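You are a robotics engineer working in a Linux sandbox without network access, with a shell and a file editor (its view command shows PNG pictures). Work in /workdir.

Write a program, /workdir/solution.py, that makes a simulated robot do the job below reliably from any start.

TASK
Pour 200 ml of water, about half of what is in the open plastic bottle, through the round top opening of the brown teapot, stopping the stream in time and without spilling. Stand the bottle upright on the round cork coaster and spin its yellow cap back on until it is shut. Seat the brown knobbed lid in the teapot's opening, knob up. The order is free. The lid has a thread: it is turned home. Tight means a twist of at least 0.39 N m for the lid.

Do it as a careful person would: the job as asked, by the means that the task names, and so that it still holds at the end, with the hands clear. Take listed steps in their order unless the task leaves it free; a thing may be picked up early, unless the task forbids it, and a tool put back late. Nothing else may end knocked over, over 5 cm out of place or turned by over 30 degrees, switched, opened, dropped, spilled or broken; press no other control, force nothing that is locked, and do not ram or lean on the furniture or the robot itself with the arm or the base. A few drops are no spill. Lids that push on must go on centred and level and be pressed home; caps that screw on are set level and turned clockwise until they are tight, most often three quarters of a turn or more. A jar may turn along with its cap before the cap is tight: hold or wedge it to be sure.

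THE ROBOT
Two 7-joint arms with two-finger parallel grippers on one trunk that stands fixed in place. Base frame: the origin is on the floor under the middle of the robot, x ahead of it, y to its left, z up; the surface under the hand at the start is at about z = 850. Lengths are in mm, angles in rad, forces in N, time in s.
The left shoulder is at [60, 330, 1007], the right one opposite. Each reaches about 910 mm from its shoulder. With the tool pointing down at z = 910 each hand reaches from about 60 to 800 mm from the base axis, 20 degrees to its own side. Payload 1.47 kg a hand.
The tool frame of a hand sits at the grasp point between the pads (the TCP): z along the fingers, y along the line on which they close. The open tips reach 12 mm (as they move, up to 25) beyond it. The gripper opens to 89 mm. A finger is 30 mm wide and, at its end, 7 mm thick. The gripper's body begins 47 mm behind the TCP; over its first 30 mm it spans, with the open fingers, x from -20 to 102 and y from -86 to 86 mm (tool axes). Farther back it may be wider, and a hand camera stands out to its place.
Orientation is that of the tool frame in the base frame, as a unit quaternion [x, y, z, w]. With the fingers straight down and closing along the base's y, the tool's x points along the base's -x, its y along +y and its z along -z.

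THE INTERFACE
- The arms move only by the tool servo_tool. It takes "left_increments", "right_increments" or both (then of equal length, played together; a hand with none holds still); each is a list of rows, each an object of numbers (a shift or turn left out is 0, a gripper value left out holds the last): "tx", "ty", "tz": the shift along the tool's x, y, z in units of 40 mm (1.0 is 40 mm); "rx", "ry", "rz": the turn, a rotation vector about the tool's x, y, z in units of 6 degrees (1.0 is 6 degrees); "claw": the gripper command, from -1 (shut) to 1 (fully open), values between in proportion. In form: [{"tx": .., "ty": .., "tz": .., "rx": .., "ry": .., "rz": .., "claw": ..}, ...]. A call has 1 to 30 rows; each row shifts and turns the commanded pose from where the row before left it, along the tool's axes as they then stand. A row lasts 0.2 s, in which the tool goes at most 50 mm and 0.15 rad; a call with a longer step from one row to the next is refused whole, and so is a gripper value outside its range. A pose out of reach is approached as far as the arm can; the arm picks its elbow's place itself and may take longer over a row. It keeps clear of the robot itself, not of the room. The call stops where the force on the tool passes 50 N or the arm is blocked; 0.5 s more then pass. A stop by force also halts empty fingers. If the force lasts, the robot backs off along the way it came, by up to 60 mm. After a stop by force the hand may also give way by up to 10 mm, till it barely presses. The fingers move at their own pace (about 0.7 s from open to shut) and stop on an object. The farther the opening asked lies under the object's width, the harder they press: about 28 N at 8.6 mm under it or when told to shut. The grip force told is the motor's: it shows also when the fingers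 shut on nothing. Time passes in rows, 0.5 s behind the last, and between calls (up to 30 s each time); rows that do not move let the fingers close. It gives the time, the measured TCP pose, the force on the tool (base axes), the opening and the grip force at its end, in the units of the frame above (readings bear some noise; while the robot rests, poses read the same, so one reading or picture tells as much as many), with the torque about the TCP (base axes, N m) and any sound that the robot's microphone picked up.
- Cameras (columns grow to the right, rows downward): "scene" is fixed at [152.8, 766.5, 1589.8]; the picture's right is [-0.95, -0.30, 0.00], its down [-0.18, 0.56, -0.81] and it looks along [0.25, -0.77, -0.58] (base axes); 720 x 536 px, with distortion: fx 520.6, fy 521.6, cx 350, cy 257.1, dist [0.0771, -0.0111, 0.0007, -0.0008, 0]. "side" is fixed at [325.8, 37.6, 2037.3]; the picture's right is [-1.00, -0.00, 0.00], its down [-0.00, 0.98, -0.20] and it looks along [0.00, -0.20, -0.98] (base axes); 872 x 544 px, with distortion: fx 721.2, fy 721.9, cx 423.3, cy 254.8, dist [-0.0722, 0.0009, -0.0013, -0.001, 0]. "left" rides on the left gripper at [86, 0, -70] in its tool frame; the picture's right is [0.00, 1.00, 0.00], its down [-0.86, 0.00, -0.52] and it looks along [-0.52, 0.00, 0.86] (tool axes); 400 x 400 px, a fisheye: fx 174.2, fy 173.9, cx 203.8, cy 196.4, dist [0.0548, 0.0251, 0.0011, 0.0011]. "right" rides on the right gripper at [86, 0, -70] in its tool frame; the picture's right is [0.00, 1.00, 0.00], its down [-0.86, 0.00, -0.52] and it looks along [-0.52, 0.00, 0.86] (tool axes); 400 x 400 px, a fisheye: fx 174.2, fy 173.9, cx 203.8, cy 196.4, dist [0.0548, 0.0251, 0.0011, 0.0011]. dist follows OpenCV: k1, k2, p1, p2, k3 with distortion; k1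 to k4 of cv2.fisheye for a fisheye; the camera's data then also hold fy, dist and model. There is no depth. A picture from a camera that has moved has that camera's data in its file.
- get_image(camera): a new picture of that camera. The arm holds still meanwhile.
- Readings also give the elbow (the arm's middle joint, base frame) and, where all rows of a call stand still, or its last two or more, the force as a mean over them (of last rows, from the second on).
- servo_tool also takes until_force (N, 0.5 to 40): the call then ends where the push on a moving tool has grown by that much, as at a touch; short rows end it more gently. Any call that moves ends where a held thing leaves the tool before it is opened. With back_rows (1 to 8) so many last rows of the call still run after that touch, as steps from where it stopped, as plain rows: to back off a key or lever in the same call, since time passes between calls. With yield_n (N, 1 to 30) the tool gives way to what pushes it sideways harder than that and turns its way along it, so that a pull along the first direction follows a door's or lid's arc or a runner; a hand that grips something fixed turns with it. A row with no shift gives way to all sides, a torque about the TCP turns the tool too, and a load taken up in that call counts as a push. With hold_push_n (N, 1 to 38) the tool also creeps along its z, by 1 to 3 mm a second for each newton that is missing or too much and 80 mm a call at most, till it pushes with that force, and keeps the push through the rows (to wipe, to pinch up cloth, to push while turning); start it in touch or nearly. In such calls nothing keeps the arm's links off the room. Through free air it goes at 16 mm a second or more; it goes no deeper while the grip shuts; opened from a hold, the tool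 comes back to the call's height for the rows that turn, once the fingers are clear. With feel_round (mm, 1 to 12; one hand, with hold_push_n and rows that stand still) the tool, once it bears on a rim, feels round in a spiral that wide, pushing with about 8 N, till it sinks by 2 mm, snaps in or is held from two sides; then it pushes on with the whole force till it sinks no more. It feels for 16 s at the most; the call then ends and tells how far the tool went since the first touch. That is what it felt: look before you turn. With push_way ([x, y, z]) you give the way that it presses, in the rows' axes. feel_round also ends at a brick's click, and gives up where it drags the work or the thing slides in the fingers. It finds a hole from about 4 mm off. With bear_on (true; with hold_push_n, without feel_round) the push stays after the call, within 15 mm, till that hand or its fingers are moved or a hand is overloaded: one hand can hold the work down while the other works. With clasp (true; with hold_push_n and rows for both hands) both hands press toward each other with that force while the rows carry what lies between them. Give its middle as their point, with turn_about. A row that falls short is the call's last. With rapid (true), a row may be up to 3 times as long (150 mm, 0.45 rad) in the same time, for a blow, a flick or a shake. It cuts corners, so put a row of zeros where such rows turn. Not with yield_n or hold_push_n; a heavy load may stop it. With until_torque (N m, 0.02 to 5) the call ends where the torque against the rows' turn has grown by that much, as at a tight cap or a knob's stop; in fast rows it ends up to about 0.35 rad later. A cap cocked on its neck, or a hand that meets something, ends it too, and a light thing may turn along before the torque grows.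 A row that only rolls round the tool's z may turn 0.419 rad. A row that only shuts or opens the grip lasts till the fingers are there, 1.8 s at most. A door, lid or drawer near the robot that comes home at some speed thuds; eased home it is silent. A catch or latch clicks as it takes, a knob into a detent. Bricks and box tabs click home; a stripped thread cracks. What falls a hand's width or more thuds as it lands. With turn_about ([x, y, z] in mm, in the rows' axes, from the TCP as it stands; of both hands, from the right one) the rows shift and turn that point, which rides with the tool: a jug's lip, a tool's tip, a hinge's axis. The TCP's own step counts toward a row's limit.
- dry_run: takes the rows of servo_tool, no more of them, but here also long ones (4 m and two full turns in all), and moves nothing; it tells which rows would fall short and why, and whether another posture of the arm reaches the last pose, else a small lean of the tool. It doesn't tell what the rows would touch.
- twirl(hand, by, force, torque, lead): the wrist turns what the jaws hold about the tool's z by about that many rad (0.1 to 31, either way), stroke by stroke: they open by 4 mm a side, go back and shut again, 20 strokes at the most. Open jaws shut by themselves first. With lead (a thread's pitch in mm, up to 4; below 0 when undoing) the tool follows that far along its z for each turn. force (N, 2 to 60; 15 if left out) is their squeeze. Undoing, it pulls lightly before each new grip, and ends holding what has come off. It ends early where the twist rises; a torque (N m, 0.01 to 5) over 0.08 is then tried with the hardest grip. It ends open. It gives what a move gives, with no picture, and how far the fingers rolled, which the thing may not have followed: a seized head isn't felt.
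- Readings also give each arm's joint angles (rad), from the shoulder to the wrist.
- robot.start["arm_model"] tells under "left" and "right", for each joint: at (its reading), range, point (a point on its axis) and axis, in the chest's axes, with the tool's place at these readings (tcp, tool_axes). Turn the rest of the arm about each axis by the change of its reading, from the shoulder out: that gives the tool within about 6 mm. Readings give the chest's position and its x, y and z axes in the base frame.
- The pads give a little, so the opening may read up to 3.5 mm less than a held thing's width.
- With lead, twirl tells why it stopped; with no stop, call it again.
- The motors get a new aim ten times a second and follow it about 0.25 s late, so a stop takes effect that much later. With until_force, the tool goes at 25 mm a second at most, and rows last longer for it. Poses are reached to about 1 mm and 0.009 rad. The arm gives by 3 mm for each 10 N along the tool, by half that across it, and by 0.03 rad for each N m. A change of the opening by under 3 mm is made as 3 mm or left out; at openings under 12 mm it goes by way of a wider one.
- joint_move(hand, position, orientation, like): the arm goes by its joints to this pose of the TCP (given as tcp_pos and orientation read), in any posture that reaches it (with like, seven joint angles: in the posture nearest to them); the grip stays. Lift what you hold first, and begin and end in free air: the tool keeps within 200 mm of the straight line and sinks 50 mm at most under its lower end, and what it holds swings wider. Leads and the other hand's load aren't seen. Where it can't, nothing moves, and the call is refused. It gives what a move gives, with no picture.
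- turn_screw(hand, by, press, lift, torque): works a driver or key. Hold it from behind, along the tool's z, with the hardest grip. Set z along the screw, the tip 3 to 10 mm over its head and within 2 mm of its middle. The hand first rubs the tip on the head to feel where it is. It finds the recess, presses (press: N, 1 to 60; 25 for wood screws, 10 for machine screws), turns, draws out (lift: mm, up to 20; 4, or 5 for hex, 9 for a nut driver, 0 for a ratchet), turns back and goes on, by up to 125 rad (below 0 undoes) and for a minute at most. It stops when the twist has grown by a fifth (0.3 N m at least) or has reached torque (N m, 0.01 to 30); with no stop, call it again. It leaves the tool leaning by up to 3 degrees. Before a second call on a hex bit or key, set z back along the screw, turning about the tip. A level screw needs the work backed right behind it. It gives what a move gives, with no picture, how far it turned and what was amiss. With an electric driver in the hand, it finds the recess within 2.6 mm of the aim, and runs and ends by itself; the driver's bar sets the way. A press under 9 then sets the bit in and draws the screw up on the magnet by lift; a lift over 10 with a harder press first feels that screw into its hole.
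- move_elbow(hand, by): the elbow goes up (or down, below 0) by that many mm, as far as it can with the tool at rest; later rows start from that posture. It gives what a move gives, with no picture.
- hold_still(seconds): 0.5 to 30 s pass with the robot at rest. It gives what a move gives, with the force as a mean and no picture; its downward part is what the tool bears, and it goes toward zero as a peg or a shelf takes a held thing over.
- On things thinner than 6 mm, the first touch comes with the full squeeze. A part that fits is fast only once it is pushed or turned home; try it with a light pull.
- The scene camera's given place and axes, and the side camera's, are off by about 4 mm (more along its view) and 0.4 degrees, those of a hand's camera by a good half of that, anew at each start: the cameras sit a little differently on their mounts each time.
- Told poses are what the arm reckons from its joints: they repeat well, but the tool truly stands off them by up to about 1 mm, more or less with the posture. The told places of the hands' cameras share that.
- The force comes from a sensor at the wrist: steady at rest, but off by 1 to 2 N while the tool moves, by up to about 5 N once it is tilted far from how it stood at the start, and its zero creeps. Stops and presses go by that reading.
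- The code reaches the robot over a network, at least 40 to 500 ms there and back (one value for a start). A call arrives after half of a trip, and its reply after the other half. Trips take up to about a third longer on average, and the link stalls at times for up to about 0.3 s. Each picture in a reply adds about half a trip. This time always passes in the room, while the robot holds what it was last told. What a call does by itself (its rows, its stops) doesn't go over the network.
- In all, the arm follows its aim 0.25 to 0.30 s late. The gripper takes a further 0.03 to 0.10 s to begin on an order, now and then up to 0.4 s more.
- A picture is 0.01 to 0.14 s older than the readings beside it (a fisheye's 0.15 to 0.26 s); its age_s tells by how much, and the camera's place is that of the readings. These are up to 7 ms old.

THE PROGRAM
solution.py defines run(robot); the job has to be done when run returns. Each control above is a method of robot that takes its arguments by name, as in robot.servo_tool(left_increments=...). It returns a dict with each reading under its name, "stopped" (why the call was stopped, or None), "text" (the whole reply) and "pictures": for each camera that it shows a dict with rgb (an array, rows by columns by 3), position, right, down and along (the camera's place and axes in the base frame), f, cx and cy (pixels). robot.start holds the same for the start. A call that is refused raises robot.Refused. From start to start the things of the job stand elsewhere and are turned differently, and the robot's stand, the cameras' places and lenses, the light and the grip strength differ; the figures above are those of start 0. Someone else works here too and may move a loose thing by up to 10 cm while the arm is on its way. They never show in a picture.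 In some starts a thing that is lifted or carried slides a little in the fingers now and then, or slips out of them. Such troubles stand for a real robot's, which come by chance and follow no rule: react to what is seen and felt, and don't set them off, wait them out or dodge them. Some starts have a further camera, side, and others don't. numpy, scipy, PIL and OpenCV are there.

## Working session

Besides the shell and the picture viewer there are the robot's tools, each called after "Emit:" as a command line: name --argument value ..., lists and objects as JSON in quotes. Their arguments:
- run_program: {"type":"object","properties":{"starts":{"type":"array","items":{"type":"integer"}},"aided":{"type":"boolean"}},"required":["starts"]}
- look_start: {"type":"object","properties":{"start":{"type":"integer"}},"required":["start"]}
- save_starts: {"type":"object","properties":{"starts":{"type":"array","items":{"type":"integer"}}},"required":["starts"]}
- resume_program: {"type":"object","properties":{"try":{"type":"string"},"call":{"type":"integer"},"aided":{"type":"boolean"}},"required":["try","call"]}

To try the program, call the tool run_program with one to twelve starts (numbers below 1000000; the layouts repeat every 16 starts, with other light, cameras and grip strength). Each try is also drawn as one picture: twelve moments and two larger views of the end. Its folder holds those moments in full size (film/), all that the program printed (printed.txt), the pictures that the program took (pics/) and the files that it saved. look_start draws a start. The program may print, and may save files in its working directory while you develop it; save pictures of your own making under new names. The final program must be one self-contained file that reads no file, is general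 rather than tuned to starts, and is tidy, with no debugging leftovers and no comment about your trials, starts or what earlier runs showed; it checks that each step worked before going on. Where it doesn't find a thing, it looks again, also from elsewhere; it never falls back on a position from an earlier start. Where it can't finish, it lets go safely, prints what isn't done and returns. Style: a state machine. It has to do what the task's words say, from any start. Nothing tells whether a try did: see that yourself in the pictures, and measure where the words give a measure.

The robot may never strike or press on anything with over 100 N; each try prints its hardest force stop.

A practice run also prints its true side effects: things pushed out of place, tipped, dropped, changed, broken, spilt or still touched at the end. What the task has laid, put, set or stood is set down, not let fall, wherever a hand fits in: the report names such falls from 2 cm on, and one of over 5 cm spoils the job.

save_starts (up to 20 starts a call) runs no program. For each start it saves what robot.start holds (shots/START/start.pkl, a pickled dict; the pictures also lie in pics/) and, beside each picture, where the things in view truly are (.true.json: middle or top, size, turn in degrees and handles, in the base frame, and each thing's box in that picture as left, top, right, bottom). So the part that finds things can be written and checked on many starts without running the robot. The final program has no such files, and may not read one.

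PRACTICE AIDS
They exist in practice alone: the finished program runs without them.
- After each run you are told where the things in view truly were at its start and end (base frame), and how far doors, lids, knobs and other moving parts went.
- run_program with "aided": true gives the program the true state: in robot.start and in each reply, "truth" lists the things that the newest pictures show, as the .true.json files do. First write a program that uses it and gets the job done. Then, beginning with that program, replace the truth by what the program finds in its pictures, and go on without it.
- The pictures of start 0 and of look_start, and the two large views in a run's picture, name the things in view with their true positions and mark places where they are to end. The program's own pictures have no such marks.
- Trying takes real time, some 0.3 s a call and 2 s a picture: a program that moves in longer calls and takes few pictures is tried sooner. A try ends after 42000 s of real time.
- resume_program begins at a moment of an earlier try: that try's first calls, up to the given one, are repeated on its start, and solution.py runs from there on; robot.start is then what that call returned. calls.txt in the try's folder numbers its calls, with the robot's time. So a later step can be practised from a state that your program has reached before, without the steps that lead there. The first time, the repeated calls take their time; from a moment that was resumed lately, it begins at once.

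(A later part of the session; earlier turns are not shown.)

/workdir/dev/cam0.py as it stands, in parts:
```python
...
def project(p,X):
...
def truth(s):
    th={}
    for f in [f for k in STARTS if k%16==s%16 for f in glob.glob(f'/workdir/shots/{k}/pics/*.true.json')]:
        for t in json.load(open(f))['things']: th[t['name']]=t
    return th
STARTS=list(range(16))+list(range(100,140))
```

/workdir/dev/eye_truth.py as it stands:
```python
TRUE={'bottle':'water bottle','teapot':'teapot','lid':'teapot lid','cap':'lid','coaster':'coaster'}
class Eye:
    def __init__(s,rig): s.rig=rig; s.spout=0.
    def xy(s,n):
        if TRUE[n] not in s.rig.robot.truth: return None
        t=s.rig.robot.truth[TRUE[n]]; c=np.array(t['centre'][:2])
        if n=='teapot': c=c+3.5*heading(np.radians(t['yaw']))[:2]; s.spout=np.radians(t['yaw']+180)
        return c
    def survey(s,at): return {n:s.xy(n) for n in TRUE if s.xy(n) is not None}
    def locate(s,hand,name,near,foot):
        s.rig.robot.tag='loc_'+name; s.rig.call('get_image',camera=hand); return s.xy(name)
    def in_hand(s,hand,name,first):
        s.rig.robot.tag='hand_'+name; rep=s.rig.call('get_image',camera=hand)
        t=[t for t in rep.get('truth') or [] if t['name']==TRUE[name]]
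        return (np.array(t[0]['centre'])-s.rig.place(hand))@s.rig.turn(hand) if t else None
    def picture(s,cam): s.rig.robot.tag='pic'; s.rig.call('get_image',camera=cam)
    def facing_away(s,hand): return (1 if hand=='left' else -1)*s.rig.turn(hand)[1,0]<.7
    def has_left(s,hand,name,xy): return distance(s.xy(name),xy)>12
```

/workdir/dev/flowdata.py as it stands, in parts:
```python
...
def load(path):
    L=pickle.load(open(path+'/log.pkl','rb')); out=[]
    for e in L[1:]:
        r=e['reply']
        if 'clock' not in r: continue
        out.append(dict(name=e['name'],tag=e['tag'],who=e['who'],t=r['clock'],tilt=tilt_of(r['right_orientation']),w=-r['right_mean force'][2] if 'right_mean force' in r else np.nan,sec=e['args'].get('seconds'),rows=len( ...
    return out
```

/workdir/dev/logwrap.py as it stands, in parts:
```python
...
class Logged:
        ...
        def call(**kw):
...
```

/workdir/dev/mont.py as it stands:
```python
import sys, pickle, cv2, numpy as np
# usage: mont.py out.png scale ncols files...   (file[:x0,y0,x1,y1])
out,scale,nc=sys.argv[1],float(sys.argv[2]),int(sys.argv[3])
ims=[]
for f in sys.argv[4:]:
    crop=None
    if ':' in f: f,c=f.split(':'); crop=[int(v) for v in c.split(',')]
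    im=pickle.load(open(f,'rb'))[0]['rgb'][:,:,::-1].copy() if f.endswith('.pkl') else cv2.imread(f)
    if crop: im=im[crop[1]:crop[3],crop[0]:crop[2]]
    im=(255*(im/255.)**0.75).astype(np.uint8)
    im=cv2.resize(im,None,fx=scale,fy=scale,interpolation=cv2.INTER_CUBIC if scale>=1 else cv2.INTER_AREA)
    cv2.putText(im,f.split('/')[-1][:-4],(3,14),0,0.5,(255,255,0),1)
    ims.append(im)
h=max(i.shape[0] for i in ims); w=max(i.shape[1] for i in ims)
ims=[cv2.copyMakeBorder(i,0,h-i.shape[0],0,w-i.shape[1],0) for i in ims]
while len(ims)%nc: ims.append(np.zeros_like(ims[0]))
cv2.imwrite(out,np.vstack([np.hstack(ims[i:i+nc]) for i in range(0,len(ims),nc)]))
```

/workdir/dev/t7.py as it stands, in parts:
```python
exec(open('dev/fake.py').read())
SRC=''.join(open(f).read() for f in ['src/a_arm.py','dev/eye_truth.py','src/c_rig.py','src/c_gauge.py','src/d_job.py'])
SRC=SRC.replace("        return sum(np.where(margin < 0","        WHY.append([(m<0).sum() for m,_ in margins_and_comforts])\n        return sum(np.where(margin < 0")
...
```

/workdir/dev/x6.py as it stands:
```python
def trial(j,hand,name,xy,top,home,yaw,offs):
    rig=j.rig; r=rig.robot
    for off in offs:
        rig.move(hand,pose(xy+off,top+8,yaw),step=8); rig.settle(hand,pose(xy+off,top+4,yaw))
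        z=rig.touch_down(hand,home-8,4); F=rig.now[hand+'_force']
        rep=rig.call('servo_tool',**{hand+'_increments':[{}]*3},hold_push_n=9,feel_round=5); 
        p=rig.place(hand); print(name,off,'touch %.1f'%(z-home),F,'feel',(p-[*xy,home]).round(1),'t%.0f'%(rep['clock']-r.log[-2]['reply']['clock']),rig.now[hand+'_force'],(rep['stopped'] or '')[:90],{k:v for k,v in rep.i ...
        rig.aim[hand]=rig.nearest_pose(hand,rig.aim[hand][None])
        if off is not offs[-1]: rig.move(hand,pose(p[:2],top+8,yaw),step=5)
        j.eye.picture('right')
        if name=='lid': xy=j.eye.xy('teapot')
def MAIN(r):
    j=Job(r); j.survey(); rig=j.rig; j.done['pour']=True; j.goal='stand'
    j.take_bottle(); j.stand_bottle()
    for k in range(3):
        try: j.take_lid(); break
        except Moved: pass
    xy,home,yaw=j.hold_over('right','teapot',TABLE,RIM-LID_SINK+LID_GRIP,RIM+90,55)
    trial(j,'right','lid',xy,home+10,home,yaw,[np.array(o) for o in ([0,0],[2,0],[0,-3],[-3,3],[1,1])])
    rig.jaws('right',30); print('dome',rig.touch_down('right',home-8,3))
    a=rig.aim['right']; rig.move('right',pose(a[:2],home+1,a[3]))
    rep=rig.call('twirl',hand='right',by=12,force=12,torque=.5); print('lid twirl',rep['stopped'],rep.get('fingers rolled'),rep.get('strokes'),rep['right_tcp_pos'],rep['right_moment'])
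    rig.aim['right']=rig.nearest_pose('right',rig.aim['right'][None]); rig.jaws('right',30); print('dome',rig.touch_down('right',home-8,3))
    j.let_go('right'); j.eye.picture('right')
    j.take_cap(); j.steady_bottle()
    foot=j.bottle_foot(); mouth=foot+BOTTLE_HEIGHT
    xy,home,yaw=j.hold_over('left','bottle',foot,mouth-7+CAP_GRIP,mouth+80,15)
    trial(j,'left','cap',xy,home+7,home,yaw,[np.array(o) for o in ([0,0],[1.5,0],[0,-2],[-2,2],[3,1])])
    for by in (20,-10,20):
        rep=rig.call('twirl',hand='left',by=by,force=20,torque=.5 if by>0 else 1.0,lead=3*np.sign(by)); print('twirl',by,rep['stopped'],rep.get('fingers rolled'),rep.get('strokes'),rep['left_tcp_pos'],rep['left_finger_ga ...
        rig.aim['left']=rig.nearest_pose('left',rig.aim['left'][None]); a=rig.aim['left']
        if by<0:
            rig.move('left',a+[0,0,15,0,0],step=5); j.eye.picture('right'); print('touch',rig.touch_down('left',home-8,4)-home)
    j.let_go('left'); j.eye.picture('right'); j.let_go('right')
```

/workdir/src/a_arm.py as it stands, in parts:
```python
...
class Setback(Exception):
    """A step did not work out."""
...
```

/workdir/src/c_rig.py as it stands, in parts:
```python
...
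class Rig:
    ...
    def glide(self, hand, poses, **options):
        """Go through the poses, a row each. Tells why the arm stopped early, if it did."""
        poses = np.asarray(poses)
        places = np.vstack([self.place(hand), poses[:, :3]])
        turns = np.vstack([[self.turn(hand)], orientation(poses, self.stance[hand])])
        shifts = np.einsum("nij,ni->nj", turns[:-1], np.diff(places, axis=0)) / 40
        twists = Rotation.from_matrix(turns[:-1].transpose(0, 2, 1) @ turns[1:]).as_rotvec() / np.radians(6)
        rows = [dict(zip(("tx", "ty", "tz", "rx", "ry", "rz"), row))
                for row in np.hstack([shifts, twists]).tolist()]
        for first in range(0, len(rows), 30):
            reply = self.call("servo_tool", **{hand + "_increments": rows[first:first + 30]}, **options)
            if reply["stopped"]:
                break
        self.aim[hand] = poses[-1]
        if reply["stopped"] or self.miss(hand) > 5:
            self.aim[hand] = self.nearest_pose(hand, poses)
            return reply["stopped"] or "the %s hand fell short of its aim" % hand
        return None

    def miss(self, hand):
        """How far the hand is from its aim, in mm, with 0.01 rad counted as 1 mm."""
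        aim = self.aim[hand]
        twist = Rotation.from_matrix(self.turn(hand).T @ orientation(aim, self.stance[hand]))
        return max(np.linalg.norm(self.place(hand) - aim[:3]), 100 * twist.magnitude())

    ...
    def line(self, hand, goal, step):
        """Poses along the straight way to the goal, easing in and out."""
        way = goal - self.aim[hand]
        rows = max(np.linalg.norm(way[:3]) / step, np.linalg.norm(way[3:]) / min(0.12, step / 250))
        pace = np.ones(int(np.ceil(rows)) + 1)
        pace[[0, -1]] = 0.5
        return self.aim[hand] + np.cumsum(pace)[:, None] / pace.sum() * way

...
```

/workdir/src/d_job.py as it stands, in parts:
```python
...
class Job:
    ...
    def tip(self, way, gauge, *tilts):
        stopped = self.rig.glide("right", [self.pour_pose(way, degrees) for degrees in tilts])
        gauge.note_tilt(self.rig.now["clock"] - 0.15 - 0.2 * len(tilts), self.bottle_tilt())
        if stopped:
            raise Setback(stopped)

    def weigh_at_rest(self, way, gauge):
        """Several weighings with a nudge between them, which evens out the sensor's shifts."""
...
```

```bash
cd /workdir && python3 - <<'E'
s=open('src/c_rig.py').read()
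s=s.replace('''        if reply["stopped"] or self.miss(hand) > 5:
''','''        if reply["stopped"] or self.miss(hand) > 9:
''')
s=s.replace('''            if stopped:
                raise Setback(stopped)

    def settle''','''            if not stopped and self.miss(hand) > 4:
                stopped = self.glide(hand, self.line(hand, goal, step))
            if stopped or self.miss(hand) > 5:
                raise Setback(stopped or "the %s hand fell short of its aim" % hand)

    def settle''')
open('src/c_rig.py','w').write(s)
s=open('dev/x6.py').read()
s=s.replace("""        rep=rig.call('servo_tool',**{hand+'_increments':[{}]*3},hold_push_n=9,feel_round=5); 
""","""        rep=rig.call('servo_tool',**{hand+'_increments':[{}]*3},**(dict(hold_push_n=9,feel_round=5) if z-home>2.5 else {})); 
""").replace("and k not in('text'","and 'allow' not in k and k not in('text'").replace("([0,0],[2,0],[0,-3],[-3,3],[1,1])","([2,0],[0,-3],[-3,3],[6,0],[1,1])")
open('dev/x6.py','w').write(s)
E
cat src/a_arm.py dev/eye_truth.py src/c_rig.py src/c_gauge.py src/d_job.py dev/logwrap.py dev/x6.py > solution.py
```

```text
(no output)
```

Emit:
run_program --starts '[5,8]' --aided true

```text
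start 5: the program ran to its end; ended at 455 s after 189 calls; force stops 0; side effects: none; picture: runs/015_start5/film.png
truly, at the start (base frame, mm): water bottle middle [184.0, 67.0, 956.0], turned 13.0 degrees; teapot middle [623.0, -326.0, 909.0], turned -90.0 degrees; coaster middle [283.0, 195.0, 853.0], turned 29.0 degrees; teapot lid middle [267.0, -339.0, 870.0], turned 8.0 degrees; rubber stamp middle [480.0, 50.0, 889.0], turned -80.0 degrees; lid middle [280.0, -100.0, 856.0], turned -90.0 degrees; ink pad middle [530.0, 200.0, 858.0], turned -90.0 degrees; binder clip middle [600.0, 20.0, 858.0], turned -60.0 degrees
truly, at the end (base frame, mm): water bottle middle [287.0, 192.0, 962.0], turned 14.0 degrees; teapot middle [624.0, -329.0, 909.0], turned -88.0 degrees; coaster middle [283.0, 197.0, 853.0], turned 28.0 degrees; teapot lid middle [622.0, -331.0, 979.0], turned -113.0 degrees; lid middle [287.0, 192.0, 1066.0], turned 135.0 degrees; rubber stamp middle [480.0, 50.0, 889.0], turned -80.0 degrees; ink pad middle [530.0, 200.0, 858.0], turned -90.0 degrees; binder clip middle [600.0, 20.0, 858.0], turned -60.0 degrees; pen middle [670.0, 90.0, 855.0], turned -20.0 degrees; printer feed button middle [707.0, 220.0, 937.0], slid to -0.0 (shut 0.0, open 3.0); voucher card middle [618.0, -100.0, 850.0], turned -87.0 degrees
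truly, parts that move: printer feed button slides from 0 (shut) to 3 (open) mm: -0 at the start, -0 to -0 on the way, -0 at the end; front blue clip turns from 0 (shut) to 160 (open) degrees: 160 at the start, 160 to 160 on the way, 160 at the end; back blue clip turns from 0 (shut) to 160 (open) degrees: 160 at the start, 160 to 160 on the way, 160 at the end
 and bears again, or is held from two sides; the commanded pose is now the measured one'}
  STOP 153 MAIN/trial stopped in row 3 (left hand): it sank and bears again, or is held from two sides; the commanded pose is now the measured one
cap [1.5 0. ] touch 7.2 [0.8, 0.5, -0.4] feel [0.5 1.1 0.8] t7 [0.3, 0.0, 0.5] stopped in row 3 (left hand): it sank and bears again, or is held from two sides; the comm {'the left tool went since the first touch': [-1.0, 1.0, -6.4], 'stopped in row 3 (left hand)': 'it sank and bears again, or is held from two sides; the commanded pose is now the measured one'}
  STOP 160 MAIN/trial stopped in row 3 (left hand): it sank and bears again, or is held from two sides; the commanded pose is now the measured one
cap [ 0 -2] touch 7.3 [0.5, 0.2, -0.2] feel [-0.6  1.   0.8] t6 [0.9, 0.0, -0.2] stopped in row 3 (left hand): it sank and bears again, or is held from two sides; the comm {'the left tool went since the first touch': [-1.0, 3.0, -6.3], 'stopped in row 3 (left hand)': 'it sank and bears again, or is held from two sides; the commanded pose is now the measured one'}
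  STOP 166 MAIN/trial stopped in row 3 (left hand): it sank and bears again, or is held from two sides; the commanded pose is now the measured one
cap [-2  2] touch 7.4 [0.7, 0.6, 0.1] feel [1.9 1.6 0.8] t8 [0.4, 0.0, 0.1] stopped in row 3 (left hand): it sank and bears again, or is held from two sides; the comm {'the left tool went since the first touch': [3.2, 0.0, -6.3], 'stopped in row 3 (left hand)': 'it sank and bears again, or is held from two sides; the commanded pose is now the measured one'}
  STOP 174 MAIN/trial stopped in row 3 (left hand): it sank and bears again, or is held from two sides; the commanded pose is now the measured one
cap [3 1] touch 7.3 [0.2, 0.7, -0.4] feel [0.4 1.9 1. ] t7 [0.8, -0.1, 0.1] stopped in row 3 (left hand): it sank and bears again, or is held from two sides; the comm {'the left tool went since the first touch': [-2.7, 1.0, -6.2], 'stopped in row 3 (left hand)': 'it sank and bears again, or is held from two sides; the commanded pose is now the measured one'}
twirl 20 the twist at the wrist rose to the torque asked for 4.451 3 [283.7, 196.2, 1085.8] 47.7
  STOP 178 MAIN it has come off its thread and is still held
twirl -10 it has come off its thread and is still held -7.505 3 [285.7, 194.5, 1095.5] 31.3
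touch 1.599999999999909
twirl 20 the twist at the wrist rose to the torque asked for 4.608 4 [286.8, 193.9, 1087.3] 47.1

start 8: the program ran to its end; ended at 429 s after 201 calls; force stops 0; side effects: none; picture: runs/015_start8/film.png
truly, at the start (base frame, mm): water bottle middle [235.0, -123.0, 956.0], turned 170.0 degrees; teapot middle [651.0, -317.0, 909.0], turned 140.0 degrees; coaster middle [392.0, 100.0, 853.0], turned -145.0 degrees; teapot lid middle [433.0, -55.0, 870.0], turned -179.0 degrees; rubber stamp middle [530.0, 50.0, 889.0], turned -80.0 degrees; front blue clip middle [276.0, -543.0, 905.0], turned to 160.0 degrees (shut 0.0, open 160.0); stapled receipt bundle middle [391.0, -480.0, 865.0], turned -95.0 degrees; clear plastic box middle [388.0, -547.0, 891.0], turned -92.0 degrees; ink pad middle [580.0, 200.0, 858.0], turned -90.0 degrees; binder clip middle [650.0, 20.0, 858.0], turned -60.0 degrees; back blue clip middle [500.0, -551.0, 905.0], turned to 160.0 degrees (shut 0.0, open 160.0); lid middle [330.0, -100.0, 856.0], turned -90.0 degrees; pen middle [720.0, 90.0, 855.0], turned -20.0 degrees; voucher card middle [668.0, -100.0, 850.0], turned -87.0 degrees
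truly, at the end (base frame, mm): water bottle middle [388.0, 100.0, 962.0], turned 149.0 degrees; teapot middle [647.0, -317.0, 909.0], turned 138.0 degrees; coaster middle [393.0, 100.0, 853.0], turned -145.0 degrees; teapot lid middle [647.0, -317.0, 979.0], turned 5.0 degrees; rubber stamp middle [530.0, 50.0, 889.0], turned -80.0 degrees; lid middle [248.0, 14.0, 856.0], turned -14.0 degrees; binder clip middle [650.0, 20.0, 858.0], turned -60.0 degrees; ink pad middle [580.0, 200.0, 858.0], turned -90.0 degrees; voucher card middle [668.0, -100.0, 850.0], turned -87.0 degrees; pen middle [720.0, 90.0, 855.0], turned -20.0 degrees; printer feed button middle [757.0, 220.0, 937.0], slid to -0.0 (shut 0.0, open 3.0); calculator middle [800.0, -40.0, 860.0], turned -82.0 degrees
truly, parts that move: front blue clip turns from 0 (shut) to 160 (open) degrees: 160 at the start, 160 to 160 on the way, 160 at the end; back blue clip turns from 0 (shut) to 160 (open) degrees: 160 at the start, 160 to 160 on the way, 160 at the end; printer feed button slides from 0 (shut) to 3 (open) mm: -0 at the start, -0 to -0 on the way, -0 at the end
 is held from two sides; the commanded pose is now the measured one
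cap [0 0] touch 6.1 [0.3, 0.0, 0.6] feel [-1.6 -2.4 -0.3] t8 [1.3, 0.6, 0.7] stopped in row 3 (left hand): it sank and bears again, or is held from two sides; the comm {'the left tool went since the first touch': [-2.3, -2.5, -6.3], 'stopped in row 3 (left hand)': 'it sank and bears again, or is held from two sides; the commanded pose is now the measured one'}
  STOP 161 MAIN/trial stopped in row 3 (left hand): it sank and bears again, or is held from two sides; the commanded pose is now the measured one
cap [1.5 0. ] touch 6.2 [0.5, 0.1, 0.8] feel [-2.4 -3.5 -0.2] t8 [1.0, 0.6, 0.4] stopped in row 3 (left hand): it sank and bears again, or is held from two sides; the comm {'the left tool went since the first touch': [-4.2, -3.1, -6.4], 'stopped in row 3 (left hand)': 'it sank and bears again, or is held from two sides; the commanded pose is now the measured one'}
  STOP 168 MAIN/trial stopped in row 3 (left hand): it sank and bears again, or is held from two sides; the commanded pose is now the measured one
cap [ 0 -2] touch 6.2 [0.4, 0.2, 0.7] feel [-0.6 -0.6 -0.4] t6 [0.1, -0.3, 0.6] stopped in row 3 (left hand): it sank and bears again, or is held from two sides; the comm {'the left tool went since the first touch': [-0.7, 2.2, -6.4], 'stopped in row 3 (left hand)': 'it sank and bears again, or is held from two sides; the commanded pose is now the measured one'}
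  STOP 177 MAIN/trial stopped in row 3 (left hand): it sank and bears again, or is held from two sides; the commanded pose is now the measured one
cap [-2  2] touch 6.0 [0.2, 0.4, 0.6] feel [-2.6 -3.1 -0.4] t9 [0.9, 0.5, 0.4] stopped in row 3 (left hand): it sank and bears again, or is held from two sides; the comm {'the left tool went since the first touch': [-0.9, -3.8, -6.3], 'stopped in row 3 (left hand)': 'it sank and bears again, or is held from two sides; the commanded pose is now the measured one'}
cap [3 1] touch 6.4 [0.2, 0.3, 0.8] feel [ 8.4 -1.7  6.3] t17 [1.3, 3.0, 8.0]  {'the left tool went since the first touch': [5.0, -2.7, 0.0]}
  STOP 188 MAIN the grip shut on nothing
twirl 20 the grip shut on nothing 1.92 2 [392.2, 102.3, 1093.2] 0.0
  STOP 190 MAIN the grip shut on nothing
twirl -10 the grip shut on nothing -0.017 1 [392.6, 102.9, 1094.1] 0.0
touch 4.193060010529507
  STOP 195 MAIN the grip shut on nothing
twirl 20 the grip shut on nothing 3.142 2 [392.8, 102.4, 1094.2] 0.0
  HEARD 201 MAIN/let_go/move thud
```

```bash
cd /workdir; grep -v STOP runs/015_start5/printed.txt | cut -c1-150; echo; grep -v STOP runs/015_start8/printed.txt | cut -c1-150; python3 - <<'E'
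import pickle,numpy as np
for s in (5,8):
    L=pickle.load(open(f'runs/015_start{s}/log.pkl','rb'))
    for e in L:
        if e['name']=='get_image' and e['n']>135 and e['tag']=='pic':
            T=e['truth']; print(s,e['n'],T['water bottle']['centre'],T['water bottle'].get('tilt'),T['lid']['centre'],T['lid'].get('tilt'),e['now']['left_tcp_pos'],e['now']['right_tcp_pos'])
E
cd runs/015_start8/pics; python3 ../../../dev/mont.py /workdir/v/a.png 1 5 $(ls *_right.png | tail -11 | sed 's/$/:70,0,330,200/') $(ls ../../015_start5/pics/*_right.png | tail -9 | sed 's/$/:70,0,330,200/')
```

```text
lid [2 0] touch 0.6 [-0.3, 0.4, 1.0] feel [ 2.3 -0.1  0.6] t2 [-0.4, 0.4, 0.8]  {}
lid [ 0 -3] touch 0.4 [0.0, 0.3, 1.1] feel [ 0.1 -2.6  0.4] t1 [-0.1, 0.2, 1.1]  {}
lid [-3  3] touch 5.1 [0.9, -0.7, 0.5] feel [1.8 2.  0.6] t18 [-3.7, -1.1, 7.3]  {'the right tool went since the first touch': [4.5, 0.0, 0.0]}
lid [6 0] touch 7.7 [-0.4, 0.4, 0.6] feel [3.  2.4 0.4] t8 [-1.2, -1.0, 1.1] stopped in row 3 (right hand): it sank and bears again, or is held from t
lid [1 1] touch 0.3 [0.3, 0.2, 0.9] feel [2.2 0.6 0.3] t2 [0.0, 0.2, 0.8]  {}
dome 1004.6
lid twirl None 12.008 5 [624.1, -331.1, 1010.2] [-0.07, 0.01, 0.01]
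dome 1005.3
cap [0 0] touch 7.1 [0.6, 0.7, -0.3] feel [-0.1  1.6  0.7] t7 [0.6, -0.3, 0.0] stopped in row 3 (left hand): it sank and bears again, or is held from 
cap [1.5 0. ] touch 7.2 [0.8, 0.5, -0.4] feel [0.5 1.1 0.8] t7 [0.3, 0.0, 0.5] stopped in row 3 (left hand): it sank and bears again, or is held from 
cap [ 0 -2] touch 7.3 [0.5, 0.2, -0.2] feel [-0.6  1.   0.8] t6 [0.9, 0.0, -0.2] stopped in row 3 (left hand): it sank and bears again, or is held fro
cap [-2  2] touch 7.4 [0.7, 0.6, 0.1] feel [1.9 1.6 0.8] t8 [0.4, 0.0, 0.1] stopped in row 3 (left hand): it sank and bears again, or is held from two
cap [3 1] touch 7.3 [0.2, 0.7, -0.4] feel [0.4 1.9 1. ] t7 [0.8, -0.1, 0.1] stopped in row 3 (left hand): it sank and bears again, or is held from two
twirl 20 the twist at the wrist rose to the torque asked for 4.451 3 [283.7, 196.2, 1085.8] 47.7
twirl -10 it has come off its thread and is still held -7.505 3 [285.7, 194.5, 1095.5] 31.3
touch 1.599999999999909
twirl 20 the twist at the wrist rose to the torque asked for 4.608 4 [286.8, 193.9, 1087.3] 47.1

lid [2 0] touch 0.1 [-0.2, 0.0, 0.2] feel [ 2.2 -0.4  0.1] t1 [-0.4, 0.1, 0.3]  {}
lid [ 0 -3] touch 0.1 [-0.4, -0.2, 0.6] feel [ 0.5 -2.2  0.1] t1 [-0.4, -0.2, 0.2]  {}
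lid [-3  3] touch 7.1 [0.1, -0.7, 0.1] feel [-0.7 -5.1 -0. ] t17 [1.5, 1.4, 6.3]  {'the right tool went since the first touch': [2.2, -7.6, -6.4]}
lid [6 0] touch 6.8 [0.1, 0.0, 0.2] feel [ 3.4 -3.   0.2] t5 [0.1, -0.2, 0.0] stopped in row 3 (right hand): it sank and bears again, or is held from 
lid [1 1] touch -0.0 [0.1, 0.2, 0.3] feel [ 0.3  0.8 -0. ] t1 [0.0, 0.2, 0.0]  {}
dome 1005.2
lid twirl None 12.008 5 [645.4, -316.3, 1010.0] [-0.02, 0.02, -0.01]
dome 1006.1
cap [0 0] touch 6.1 [0.3, 0.0, 0.6] feel [-1.6 -2.4 -0.3] t8 [1.3, 0.6, 0.7] stopped in row 3 (left hand): it sank and bears again, or is held from tw
cap [1.5 0. ] touch 6.2 [0.5, 0.1, 0.8] feel [-2.4 -3.5 -0.2] t8 [1.0, 0.6, 0.4] stopped in row 3 (left hand): it sank and bears again, or is held fro
cap [ 0 -2] touch 6.2 [0.4, 0.2, 0.7] feel [-0.6 -0.6 -0.4] t6 [0.1, -0.3, 0.6] stopped in row 3 (left hand): it sank and bears again, or is held from
cap [-2  2] touch 6.0 [0.2, 0.4, 0.6] feel [-2.6 -3.1 -0.4] t9 [0.9, 0.5, 0.4] stopped in row 3 (left hand): it sank and bears again, or is held from 
cap [3 1] touch 6.4 [0.2, 0.3, 0.8] feel [ 8.4 -1.7  6.3] t17 [1.3, 3.0, 8.0]  {'the left tool went since the first touch': [5.0, -2.7, 0.0]}
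twirl 20 the grip shut on nothing 1.92 2 [392.2, 102.3, 1093.2] 0.0
twirl -10 the grip shut on nothing -0.017 1 [392.6, 102.9, 1094.1] 0.0
touch 4.193060010529507
twirl 20 the grip shut on nothing 3.142 2 [392.8, 102.4, 1094.2] 0.0
  HEARD 201 MAIN/let_go/move thud
5 149 [281.0, 195.0, 963.0] 0 [282.0, 197.0, 1083.0] 0 [281.9, 196.7, 1103.0] [286.3, 192.6, 961.7]
5 155 [282.0, 195.0, 963.0] 0 [282.0, 196.0, 1083.0] 0 [282.6, 196.1, 1103.1] [287.0, 191.9, 961.7]
5 162 [282.0, 195.0, 963.0] 0 [282.0, 196.0, 1083.0] 0 [281.7, 196.0, 1103.2] [286.8, 192.2, 961.2]
5 168 [284.0, 195.0, 963.0] 0 [284.0, 196.0, 1084.0] 1 [284.2, 196.1, 1103.5] [288.1, 192.0, 961.1]
5 175 [284.0, 195.0, 963.0] 1 [283.0, 197.0, 1069.0] 1 [282.4, 196.9, 1089.0] [287.9, 192.6, 960.7]
5 177 [285.0, 194.0, 963.0] 0 [285.0, 195.0, 1066.0] 0 [283.7, 196.2, 1085.8] [287.8, 192.6, 960.5]
5 179 [287.0, 194.0, 963.0] 0 [286.0, 194.0, 1075.0] 1 [285.7, 194.5, 1095.5] [288.0, 192.6, 960.6]
5 181 [287.0, 194.0, 963.0] 0 [286.0, 195.0, 1090.0] 1 [286.1, 195.1, 1110.2] [288.1, 192.6, 960.6]
5 184 [288.0, 193.0, 963.0] 0 [288.0, 193.0, 1066.0] 0 [286.8, 193.9, 1087.3] [287.9, 192.4, 960.5]
5 187 [288.0, 193.0, 963.0] 0 [288.0, 193.0, 1066.0] 0 [286.5, 194.2, 1117.6] [287.9, 192.4, 960.5]
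8 157 [388.0, 101.0, 963.0] 0 [389.0, 100.0, 1084.0] 0 [388.7, 99.0, 1103.4] [391.0, 95.5, 961.2]
8 163 [388.0, 101.0, 963.0] 0 [388.0, 99.0, 1084.0] 0 [388.2, 97.9, 1103.7] [390.4, 95.6, 961.2]
8 170 [389.0, 100.0, 963.0] 0 [390.0, 101.0, 1084.0] 1 [389.9, 100.9, 1104.3] [391.4, 94.7, 960.6]
8 179 [388.0, 100.0, 963.0] 0 [388.0, 99.0, 1085.0] 1 [388.1, 98.1, 1104.3] [390.5, 94.6, 959.6]
8 187 [388.0, 99.0, 962.0] 0 [399.0, 100.0, 1076.0] 1 [399.0, 99.6, 1095.4] [390.1, 94.1, 960.2]
8 189 [388.0, 100.0, 963.0] 0 [371.0, 63.0, 991.0] 59 [392.2, 102.3, 1093.2] [390.1, 94.9, 959.9]
8 191 [388.0, 100.0, 963.0] 0 [372.0, 63.0, 992.0] 60 [392.6, 102.9, 1094.1] [390.2, 94.8, 959.9]
8 193 [388.0, 100.0, 962.0] 0 [372.0, 63.0, 992.0] 60 [392.5, 102.8, 1108.8] [390.2, 94.8, 959.9]
8 196 [388.0, 100.0, 963.0] 0 [371.0, 63.0, 992.0] 60 [392.8, 102.4, 1094.2] [390.2, 94.7, 960.0]
8 199 [388.0, 100.0, 963.0] 0 [371.0, 63.0, 992.0] 60 [392.6, 102.4, 1124.3] [390.2, 94.7, 960.0]
```

View /workdir/v/a.png

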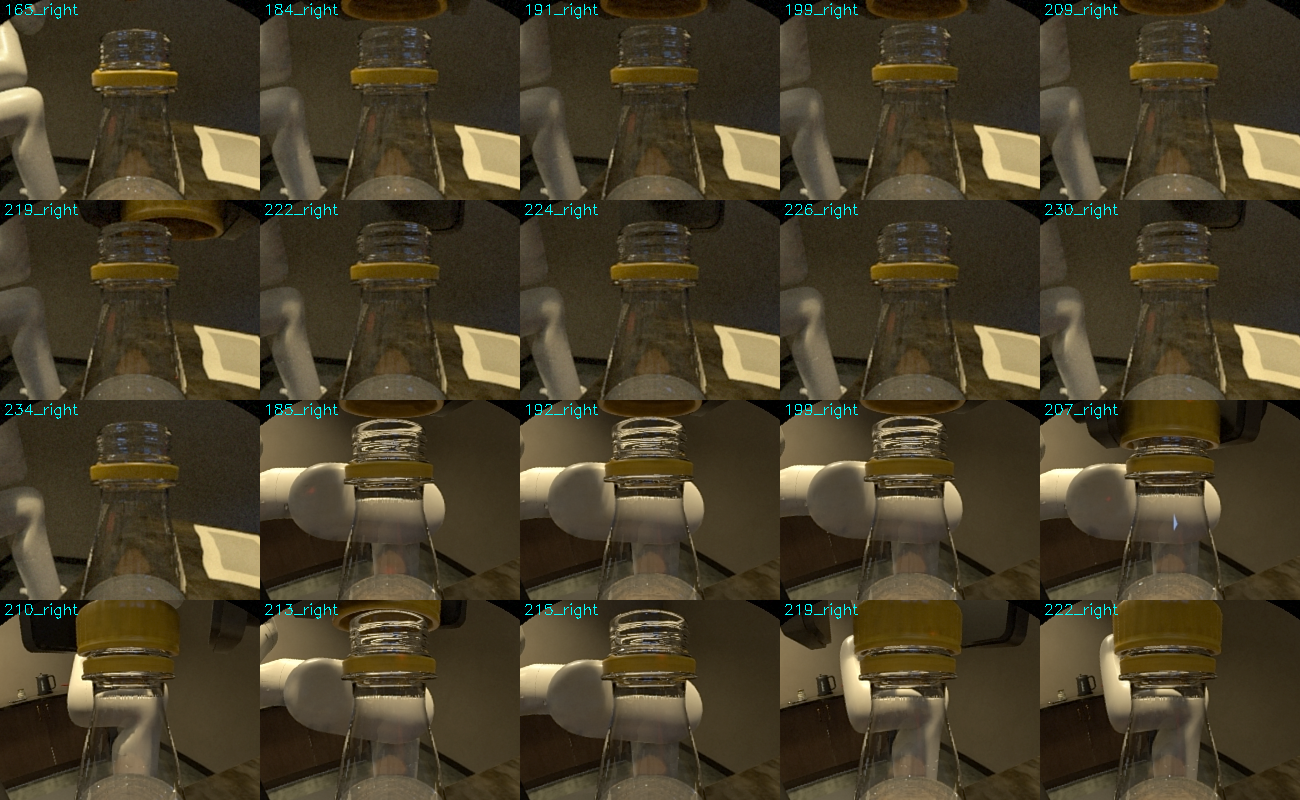

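```bash
cd /workdir && cat > dev/data.py <<'E'
import numpy as np, cv2, pickle, json, glob
from scipy.spatial.transform import Rotation
exec(open('/workdir/dev/cam0.py').read())
TRUE={'bottle':'water bottle','teapot':'teapot','lid':'teapot lid','cap':'lid','coaster':'coaster'}
HEIGHT={'bottle':213,'teapot':119,'lid':40,'cap':13,'coaster':6}
def origin(n,t):
    c=np.array(t['centre'],float); c[2]-=HEIGHT[n]/2
    if n=='teapot': a=np.radians(t['yaw']); c[:2]+=3.5*np.array([np.cos(a),np.sin(a)])
    if abs(c[2]-850)<1.1: c[2]=850
    return c
def logged(pattern='runs/*'):
    for f in sorted(glob.glob('/workdir/'+pattern+'/log.pkl')):
        L=pickle.load(open(f,'rb'))
        for e in L:
            if e['name']=='get_image' and e['args']['camera'] in('left','right'):
                h=e['args']['camera']; fresh={t['name']:t for t in e['reply'].get('truth') or []}
                yield dict(run=f.split('/')[-2],n=e['n'],hand=h,pic=e['reply']['pictures'][h],now=e['now'],tag=e['tag'],who=e['who'],start=L[0]['reply'],
                           T={n:fresh[k] for n,k in TRUE.items() if k in fresh},old={n:e['truth'][k] for n,k in TRUE.items() if k in e['truth']})
def shots():
    for s in STARTS:
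        st=pickle.load(open(f'/workdir/shots/{s}/start.pkl','rb')); T=truth(s)
        for h in ('left','right'):
            yield dict(run=f'shot{s}',n=0,hand=h,pic=st['pictures'][h],now=st,tag='start',who='',start=st,T={n:T[k] for n,k in TRUE.items() if k in T})
def gam(im): return (255*(im[:,:,::-1]/255.)**0.7).astype(np.uint8)
def sheet(ims,nc,out='/workdir/v/a.png'):
    h=max(i.shape[0] for i in ims); w=max(i.shape[1] for i in ims)
    ims=[cv2.copyMakeBorder(i,0,h-i.shape[0],0,w-i.shape[1],0) for i in ims]
    while len(ims)%nc: ims.append(np.zeros_like(ims[0]))
    cv2.imwrite(out,np.vstack([np.hstack(ims[i:i+nc]) for i in range(0,len(ims),nc)]))
E
cat > dev/carve.py <<'E'
exec(open('dev/data.py').read())
D=[d for d in logged('runs/01[235]*')]+list(shots())
print(len(D))
def brown(rgb):
    l=np.log(cv2.GaussianBlur(rgb.astype(np.float32),(0,0),.7)+6); rg=l[...,0]-l[...,1]
    return np.clip((rg-np.median(rg[60:260,80:320])-.12)/.1,0,1)
out=[]
for name,R,H,sc in (('teapot',150,135,4),('lid',55,50,8)):
    xs,zs=np.meshgrid(np.arange(-R,R,.5),np.arange(H,-10,-.5)); acc=[]
    for d in D:
        if name not in d['T'] or (name=='teapot' and 'lid' in d['T'] and d['T']['lid']['centre'][2]>900): continue
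        t=d['T'][name]; o=origin(name,t); p=d['pic']
        if o[2]!=850: continue
        v=o+[0,0,H/2]-p['position']; el=np.degrees(np.arctan2(-v[2],np.hypot(*v[:2]))); uv=project(p,o+[0,0,H/2])
        if np.linalg.norm(v)>(520 if name=='teapot' else 420) or uv[1]>230 or np.hypot(uv[0]-200,uv[1]-200)>175: continue
        a=np.radians(t['yaw']) if name=='teapot' else np.arctan2(v[1],v[0])+np.pi/2
        P=o+np.stack([xs*np.cos(a),xs*np.sin(a),zs],-1); U=project(p,P).astype(np.float32)
        acc.append(cv2.remap(brown(p['rgb']),U[...,0],U[...,1],cv2.INTER_LINEAR))
    print(name,len(acc)); m=np.mean(acc,0); im=cv2.cvtColor((255*m**2).astype(np.uint8),cv2.COLOR_GRAY2BGR); im=cv2.resize(im,None,fx=sc/2,fy=sc/2)
    for x in range(-R//10*10,R,10): cv2.line(im,((x+R)*sc,0),((x+R)*sc,im.shape[0]),(0,0,160) if x%50==0 else (90,60,0),1)
    for z in range(0,H,10): cv2.line(im,(0,(H-z)*sc),(im.shape[1],(H-z)*sc),(0,0,160) if z%50==0 else (90,60,0),1)
    out.append(im)
sheet(out,1)
E
python3 dev/carve.py
```

```text
863
teapot 62
lid 98
```

View /workdir/v/a.png

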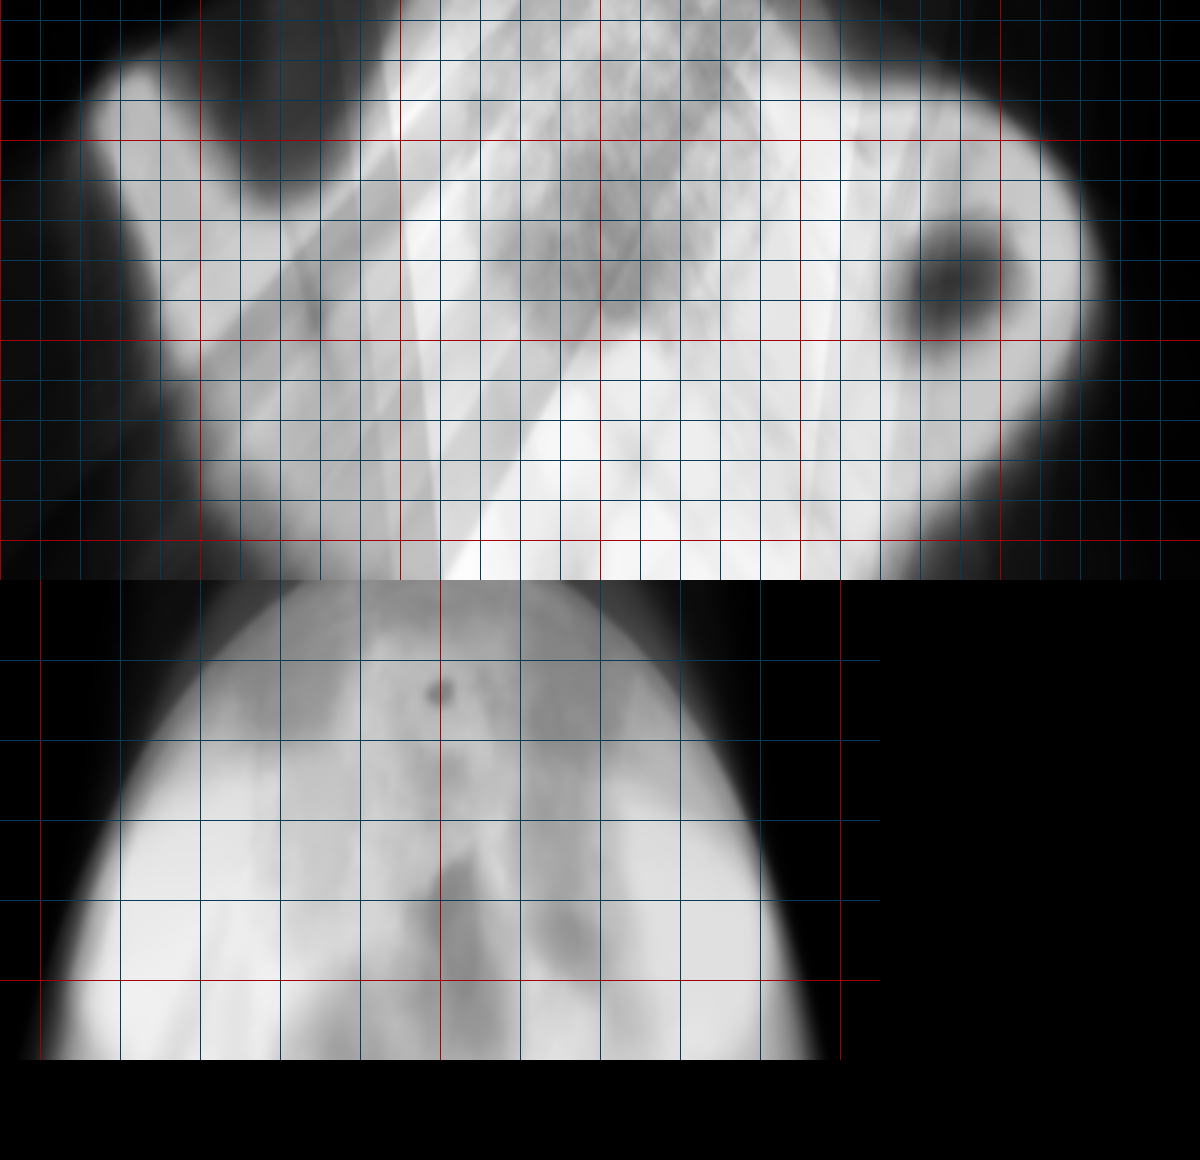

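```bash
cd /workdir && cat > dev/col.py <<'E'
exec(open('dev/data.py').read())
D=[d for d in logged('runs/01[235]*')]+list(shots())
def feats(rgb):
    l=np.log(cv2.GaussianBlur(rgb.astype(np.float32),(0,0),.7)+6); return np.dstack([l[...,0]-l[...,1],l[...,1]-l[...,2],l[...,1]])
gx,gy=np.meshgrid(np.arange(220,700,8.),np.arange(-350,400,8.)); TP=np.stack([gx,gy,850+0*gx],-1).reshape(-1,3)
def samp(F,p,P):
    U=project(p,P); ok=(np.hypot(U[:,0]-203,U[:,1]-196)<190)&(U[:,1]<225)&(U[:,1]>1)&((P-p['position'])@p['along']>0)
    U=np.round(U[ok]).astype(int); return F[U[:,1],U[:,0]]
a=np.arange(0,6.28,.1); C=lambda r,h:np.stack([r*np.cos(a),r*np.sin(a),h+0*a],-1)
PTS={'cap':np.vstack([C(5,13),C(11,13)]),'lid':np.vstack([C(25,20),C(36,15)]),'coaster':np.vstack([C(40,6),C(44,6)]),'teapot':np.vstack([C(58,70)]),'bottle':C(15,198)}
ref={}; S={k:[] for k in list(PTS)+['table']}; tab={}
for d in D:
    F=feats(d['pic']['rgb']); key=(d['run'],d['hand'])
    if key not in ref:
        p=d['start']['pictures'][d['hand']]; ref[key]=np.median(samp(feats(p['rgb']),p,TP),0)
    t=samp(F,d['pic'],TP)
    if len(t)>1500: tab.setdefault(key,[]).append(np.median(t,0)-ref[key]); S['table'].append(t[::20]-ref[key])
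    for n,t in d['T'].items():
        o=origin(n,t)
        if np.linalg.norm(o+PTS[n].mean(0)-d['pic']['position'])<{'cap':330,'bottle':130}.get(n,500):
            s=samp(F,d['pic'],o+PTS[n])
            if len(s)>30: S[n].append(s-ref[key])
R=np.array(list(ref.values())); print('ref',np.percentile(R,[0,10,50,90,100],axis=0).round(2).T)
for k in list(tab)[:10]: print(k,ref[k].round(2),len(tab[k]),np.percentile(tab[k],[5,50,95],axis=0).round(2).T.tolist())
for n,s in S.items(): print(n,len(s),'medians',np.percentile([np.median(x,0) for x in s],[1,10,50,90,99],axis=0).round(2).T.tolist())
col={'table':(128,128,128),'cap':(0,255,255),'bottle':(0,200,0),'lid':(0,0,255),'teapot':(255,0,255),'coaster':(255,200,0)}
ims=[]
for i,j,lo,sc in ((0,1,(-.4,-.8),(500,220)),(0,2,(-.4,-1.6),(500,180)),(1,2,(-.8,-1.6),(190,180))):
    im=np.zeros((640,620,3),np.uint8)
    for n in col:
        s=np.vstack(S[n]); s=s[np.random.permutation(len(s))[:(30000 if n=='table' else 3500)]]
        u=np.clip(((s[:,i]-lo[0])*sc[0]).astype(int),0,619); v=np.clip(639-((s[:,j]-lo[1])*sc[1]).astype(int),0,639); im[v,u]=col[n]
    for x in np.arange(-2,3,.2 if i==0 else .5): cv2.line(im,(int((x-lo[0])*sc[0]),0),(int((x-lo[0])*sc[0]),640),(90,90,90) if abs(x)<.01 else (45,45,45))
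    for y in np.arange(-2,3,.5): cv2.line(im,(0,639-int((y-lo[1])*sc[1])),(620,639-int((y-lo[1])*sc[1])),(90,90,90) if abs(y)<.01 else (45,45,45))
    ims.append(im)
sheet(ims,3)
E
python3 dev/col.py
```

```text
ref [[0.18 0.2  0.23 0.26 0.34]
 [0.5  0.54 0.58 0.62 0.82]
 [3.35 3.8  3.95 4.06 4.24]]
('012_start0', 'right') [0.21 0.57 4.04] 11 [[-0.02, 0.0, 0.01], [-0.11, -0.01, 0.03], [-0.32, -0.19, -0.05]]
('012_start0', 'left') [0.19 0.5  4.03] 6 [[-0.03, -0.01, 0.0], [-0.09, -0.02, 0.05], [-0.11, 0.05, 0.14]]
('012_start1', 'right') [0.22 0.6  3.95] 24 [[-0.01, 0.01, 0.04], [-0.09, 0.0, 0.07], [-0.11, -0.05, 0.11]]
('012_start1', 'left') [0.22 0.54 4.08] 10 [[-0.05, -0.02, 0.01], [-0.2, -0.05, 0.04], [-0.25, -0.05, 0.18]]
('012_start2', 'right') [0.2  0.57 3.88] 10 [[0.01, 0.01, 0.03], [0.04, 0.07, 0.15], [-0.19, -0.12, -0.07]]
('012_start2', 'left') [0.28 0.6  4.02] 9 [[-0.05, -0.02, 0.01], [-0.14, 0.02, 0.1], [-0.07, 0.02, 0.19]]
('012_start4', 'right') [0.23 0.65 3.79] 28 [[-0.01, 0.0, 0.02], [-0.19, -0.01, 0.06], [-0.15, 0.03, 0.11]]
('012_start4', 'left') [0.21 0.58 3.97] 6 [[-0.01, -0.0, 0.01], [-0.05, 0.01, 0.06], [-0.05, 0.0, 0.07]]
('012_start5', 'right') [0.23 0.6  3.97] 14 [[-0.02, 0.01, 0.02], [-0.08, 0.0, 0.05], [-0.2, -0.1, 0.21]]
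('012_start5', 'left') [0.22 0.63 3.9 ] 11 [[-0.03, -0.01, -0.0], [-0.09, -0.04, 0.01], [-0.04, 0.05, 0.26]]
cap 117 medians [[-0.09, -0.01, 0.09, 0.14, 0.17], [-0.46, 0.25, 1.06, 1.89, 2.24], [-1.34, -0.18, 0.96, 1.31, 1.41]]
lid 350 medians [[0.04, 0.27, 0.29, 0.31, 0.36], [-0.23, 0.17, 0.27, 0.33, 0.38], [-1.25, -0.67, -0.02, 0.27, 0.33]]
coaster 124 medians [[-0.05, 0.02, 0.11, 0.12, 0.14], [-0.17, -0.07, 0.09, 0.15, 0.17], [0.12, 0.31, 0.81, 1.11, 1.12]]
teapot 124 medians [[0.24, 0.28, 0.3, 0.33, 0.41], [-0.37, 0.12, 0.33, 0.42, 0.45], [-1.71, -0.95, -0.06, 0.15, 0.28]]
bottle 182 medians [[-0.35, -0.07, -0.0, 0.12, 0.17], [-0.77, -0.34, -0.08, 0.73, 1.51], [-1.39, -0.79, -0.16, 0.22, 0.53]]
table 379 medians [[-0.06, -0.02, -0.0, 0.02, 0.04], [-0.26, -0.09, -0.0, 0.05, 0.13], [-0.32, -0.17, -0.01, 0.11, 0.27]]
```

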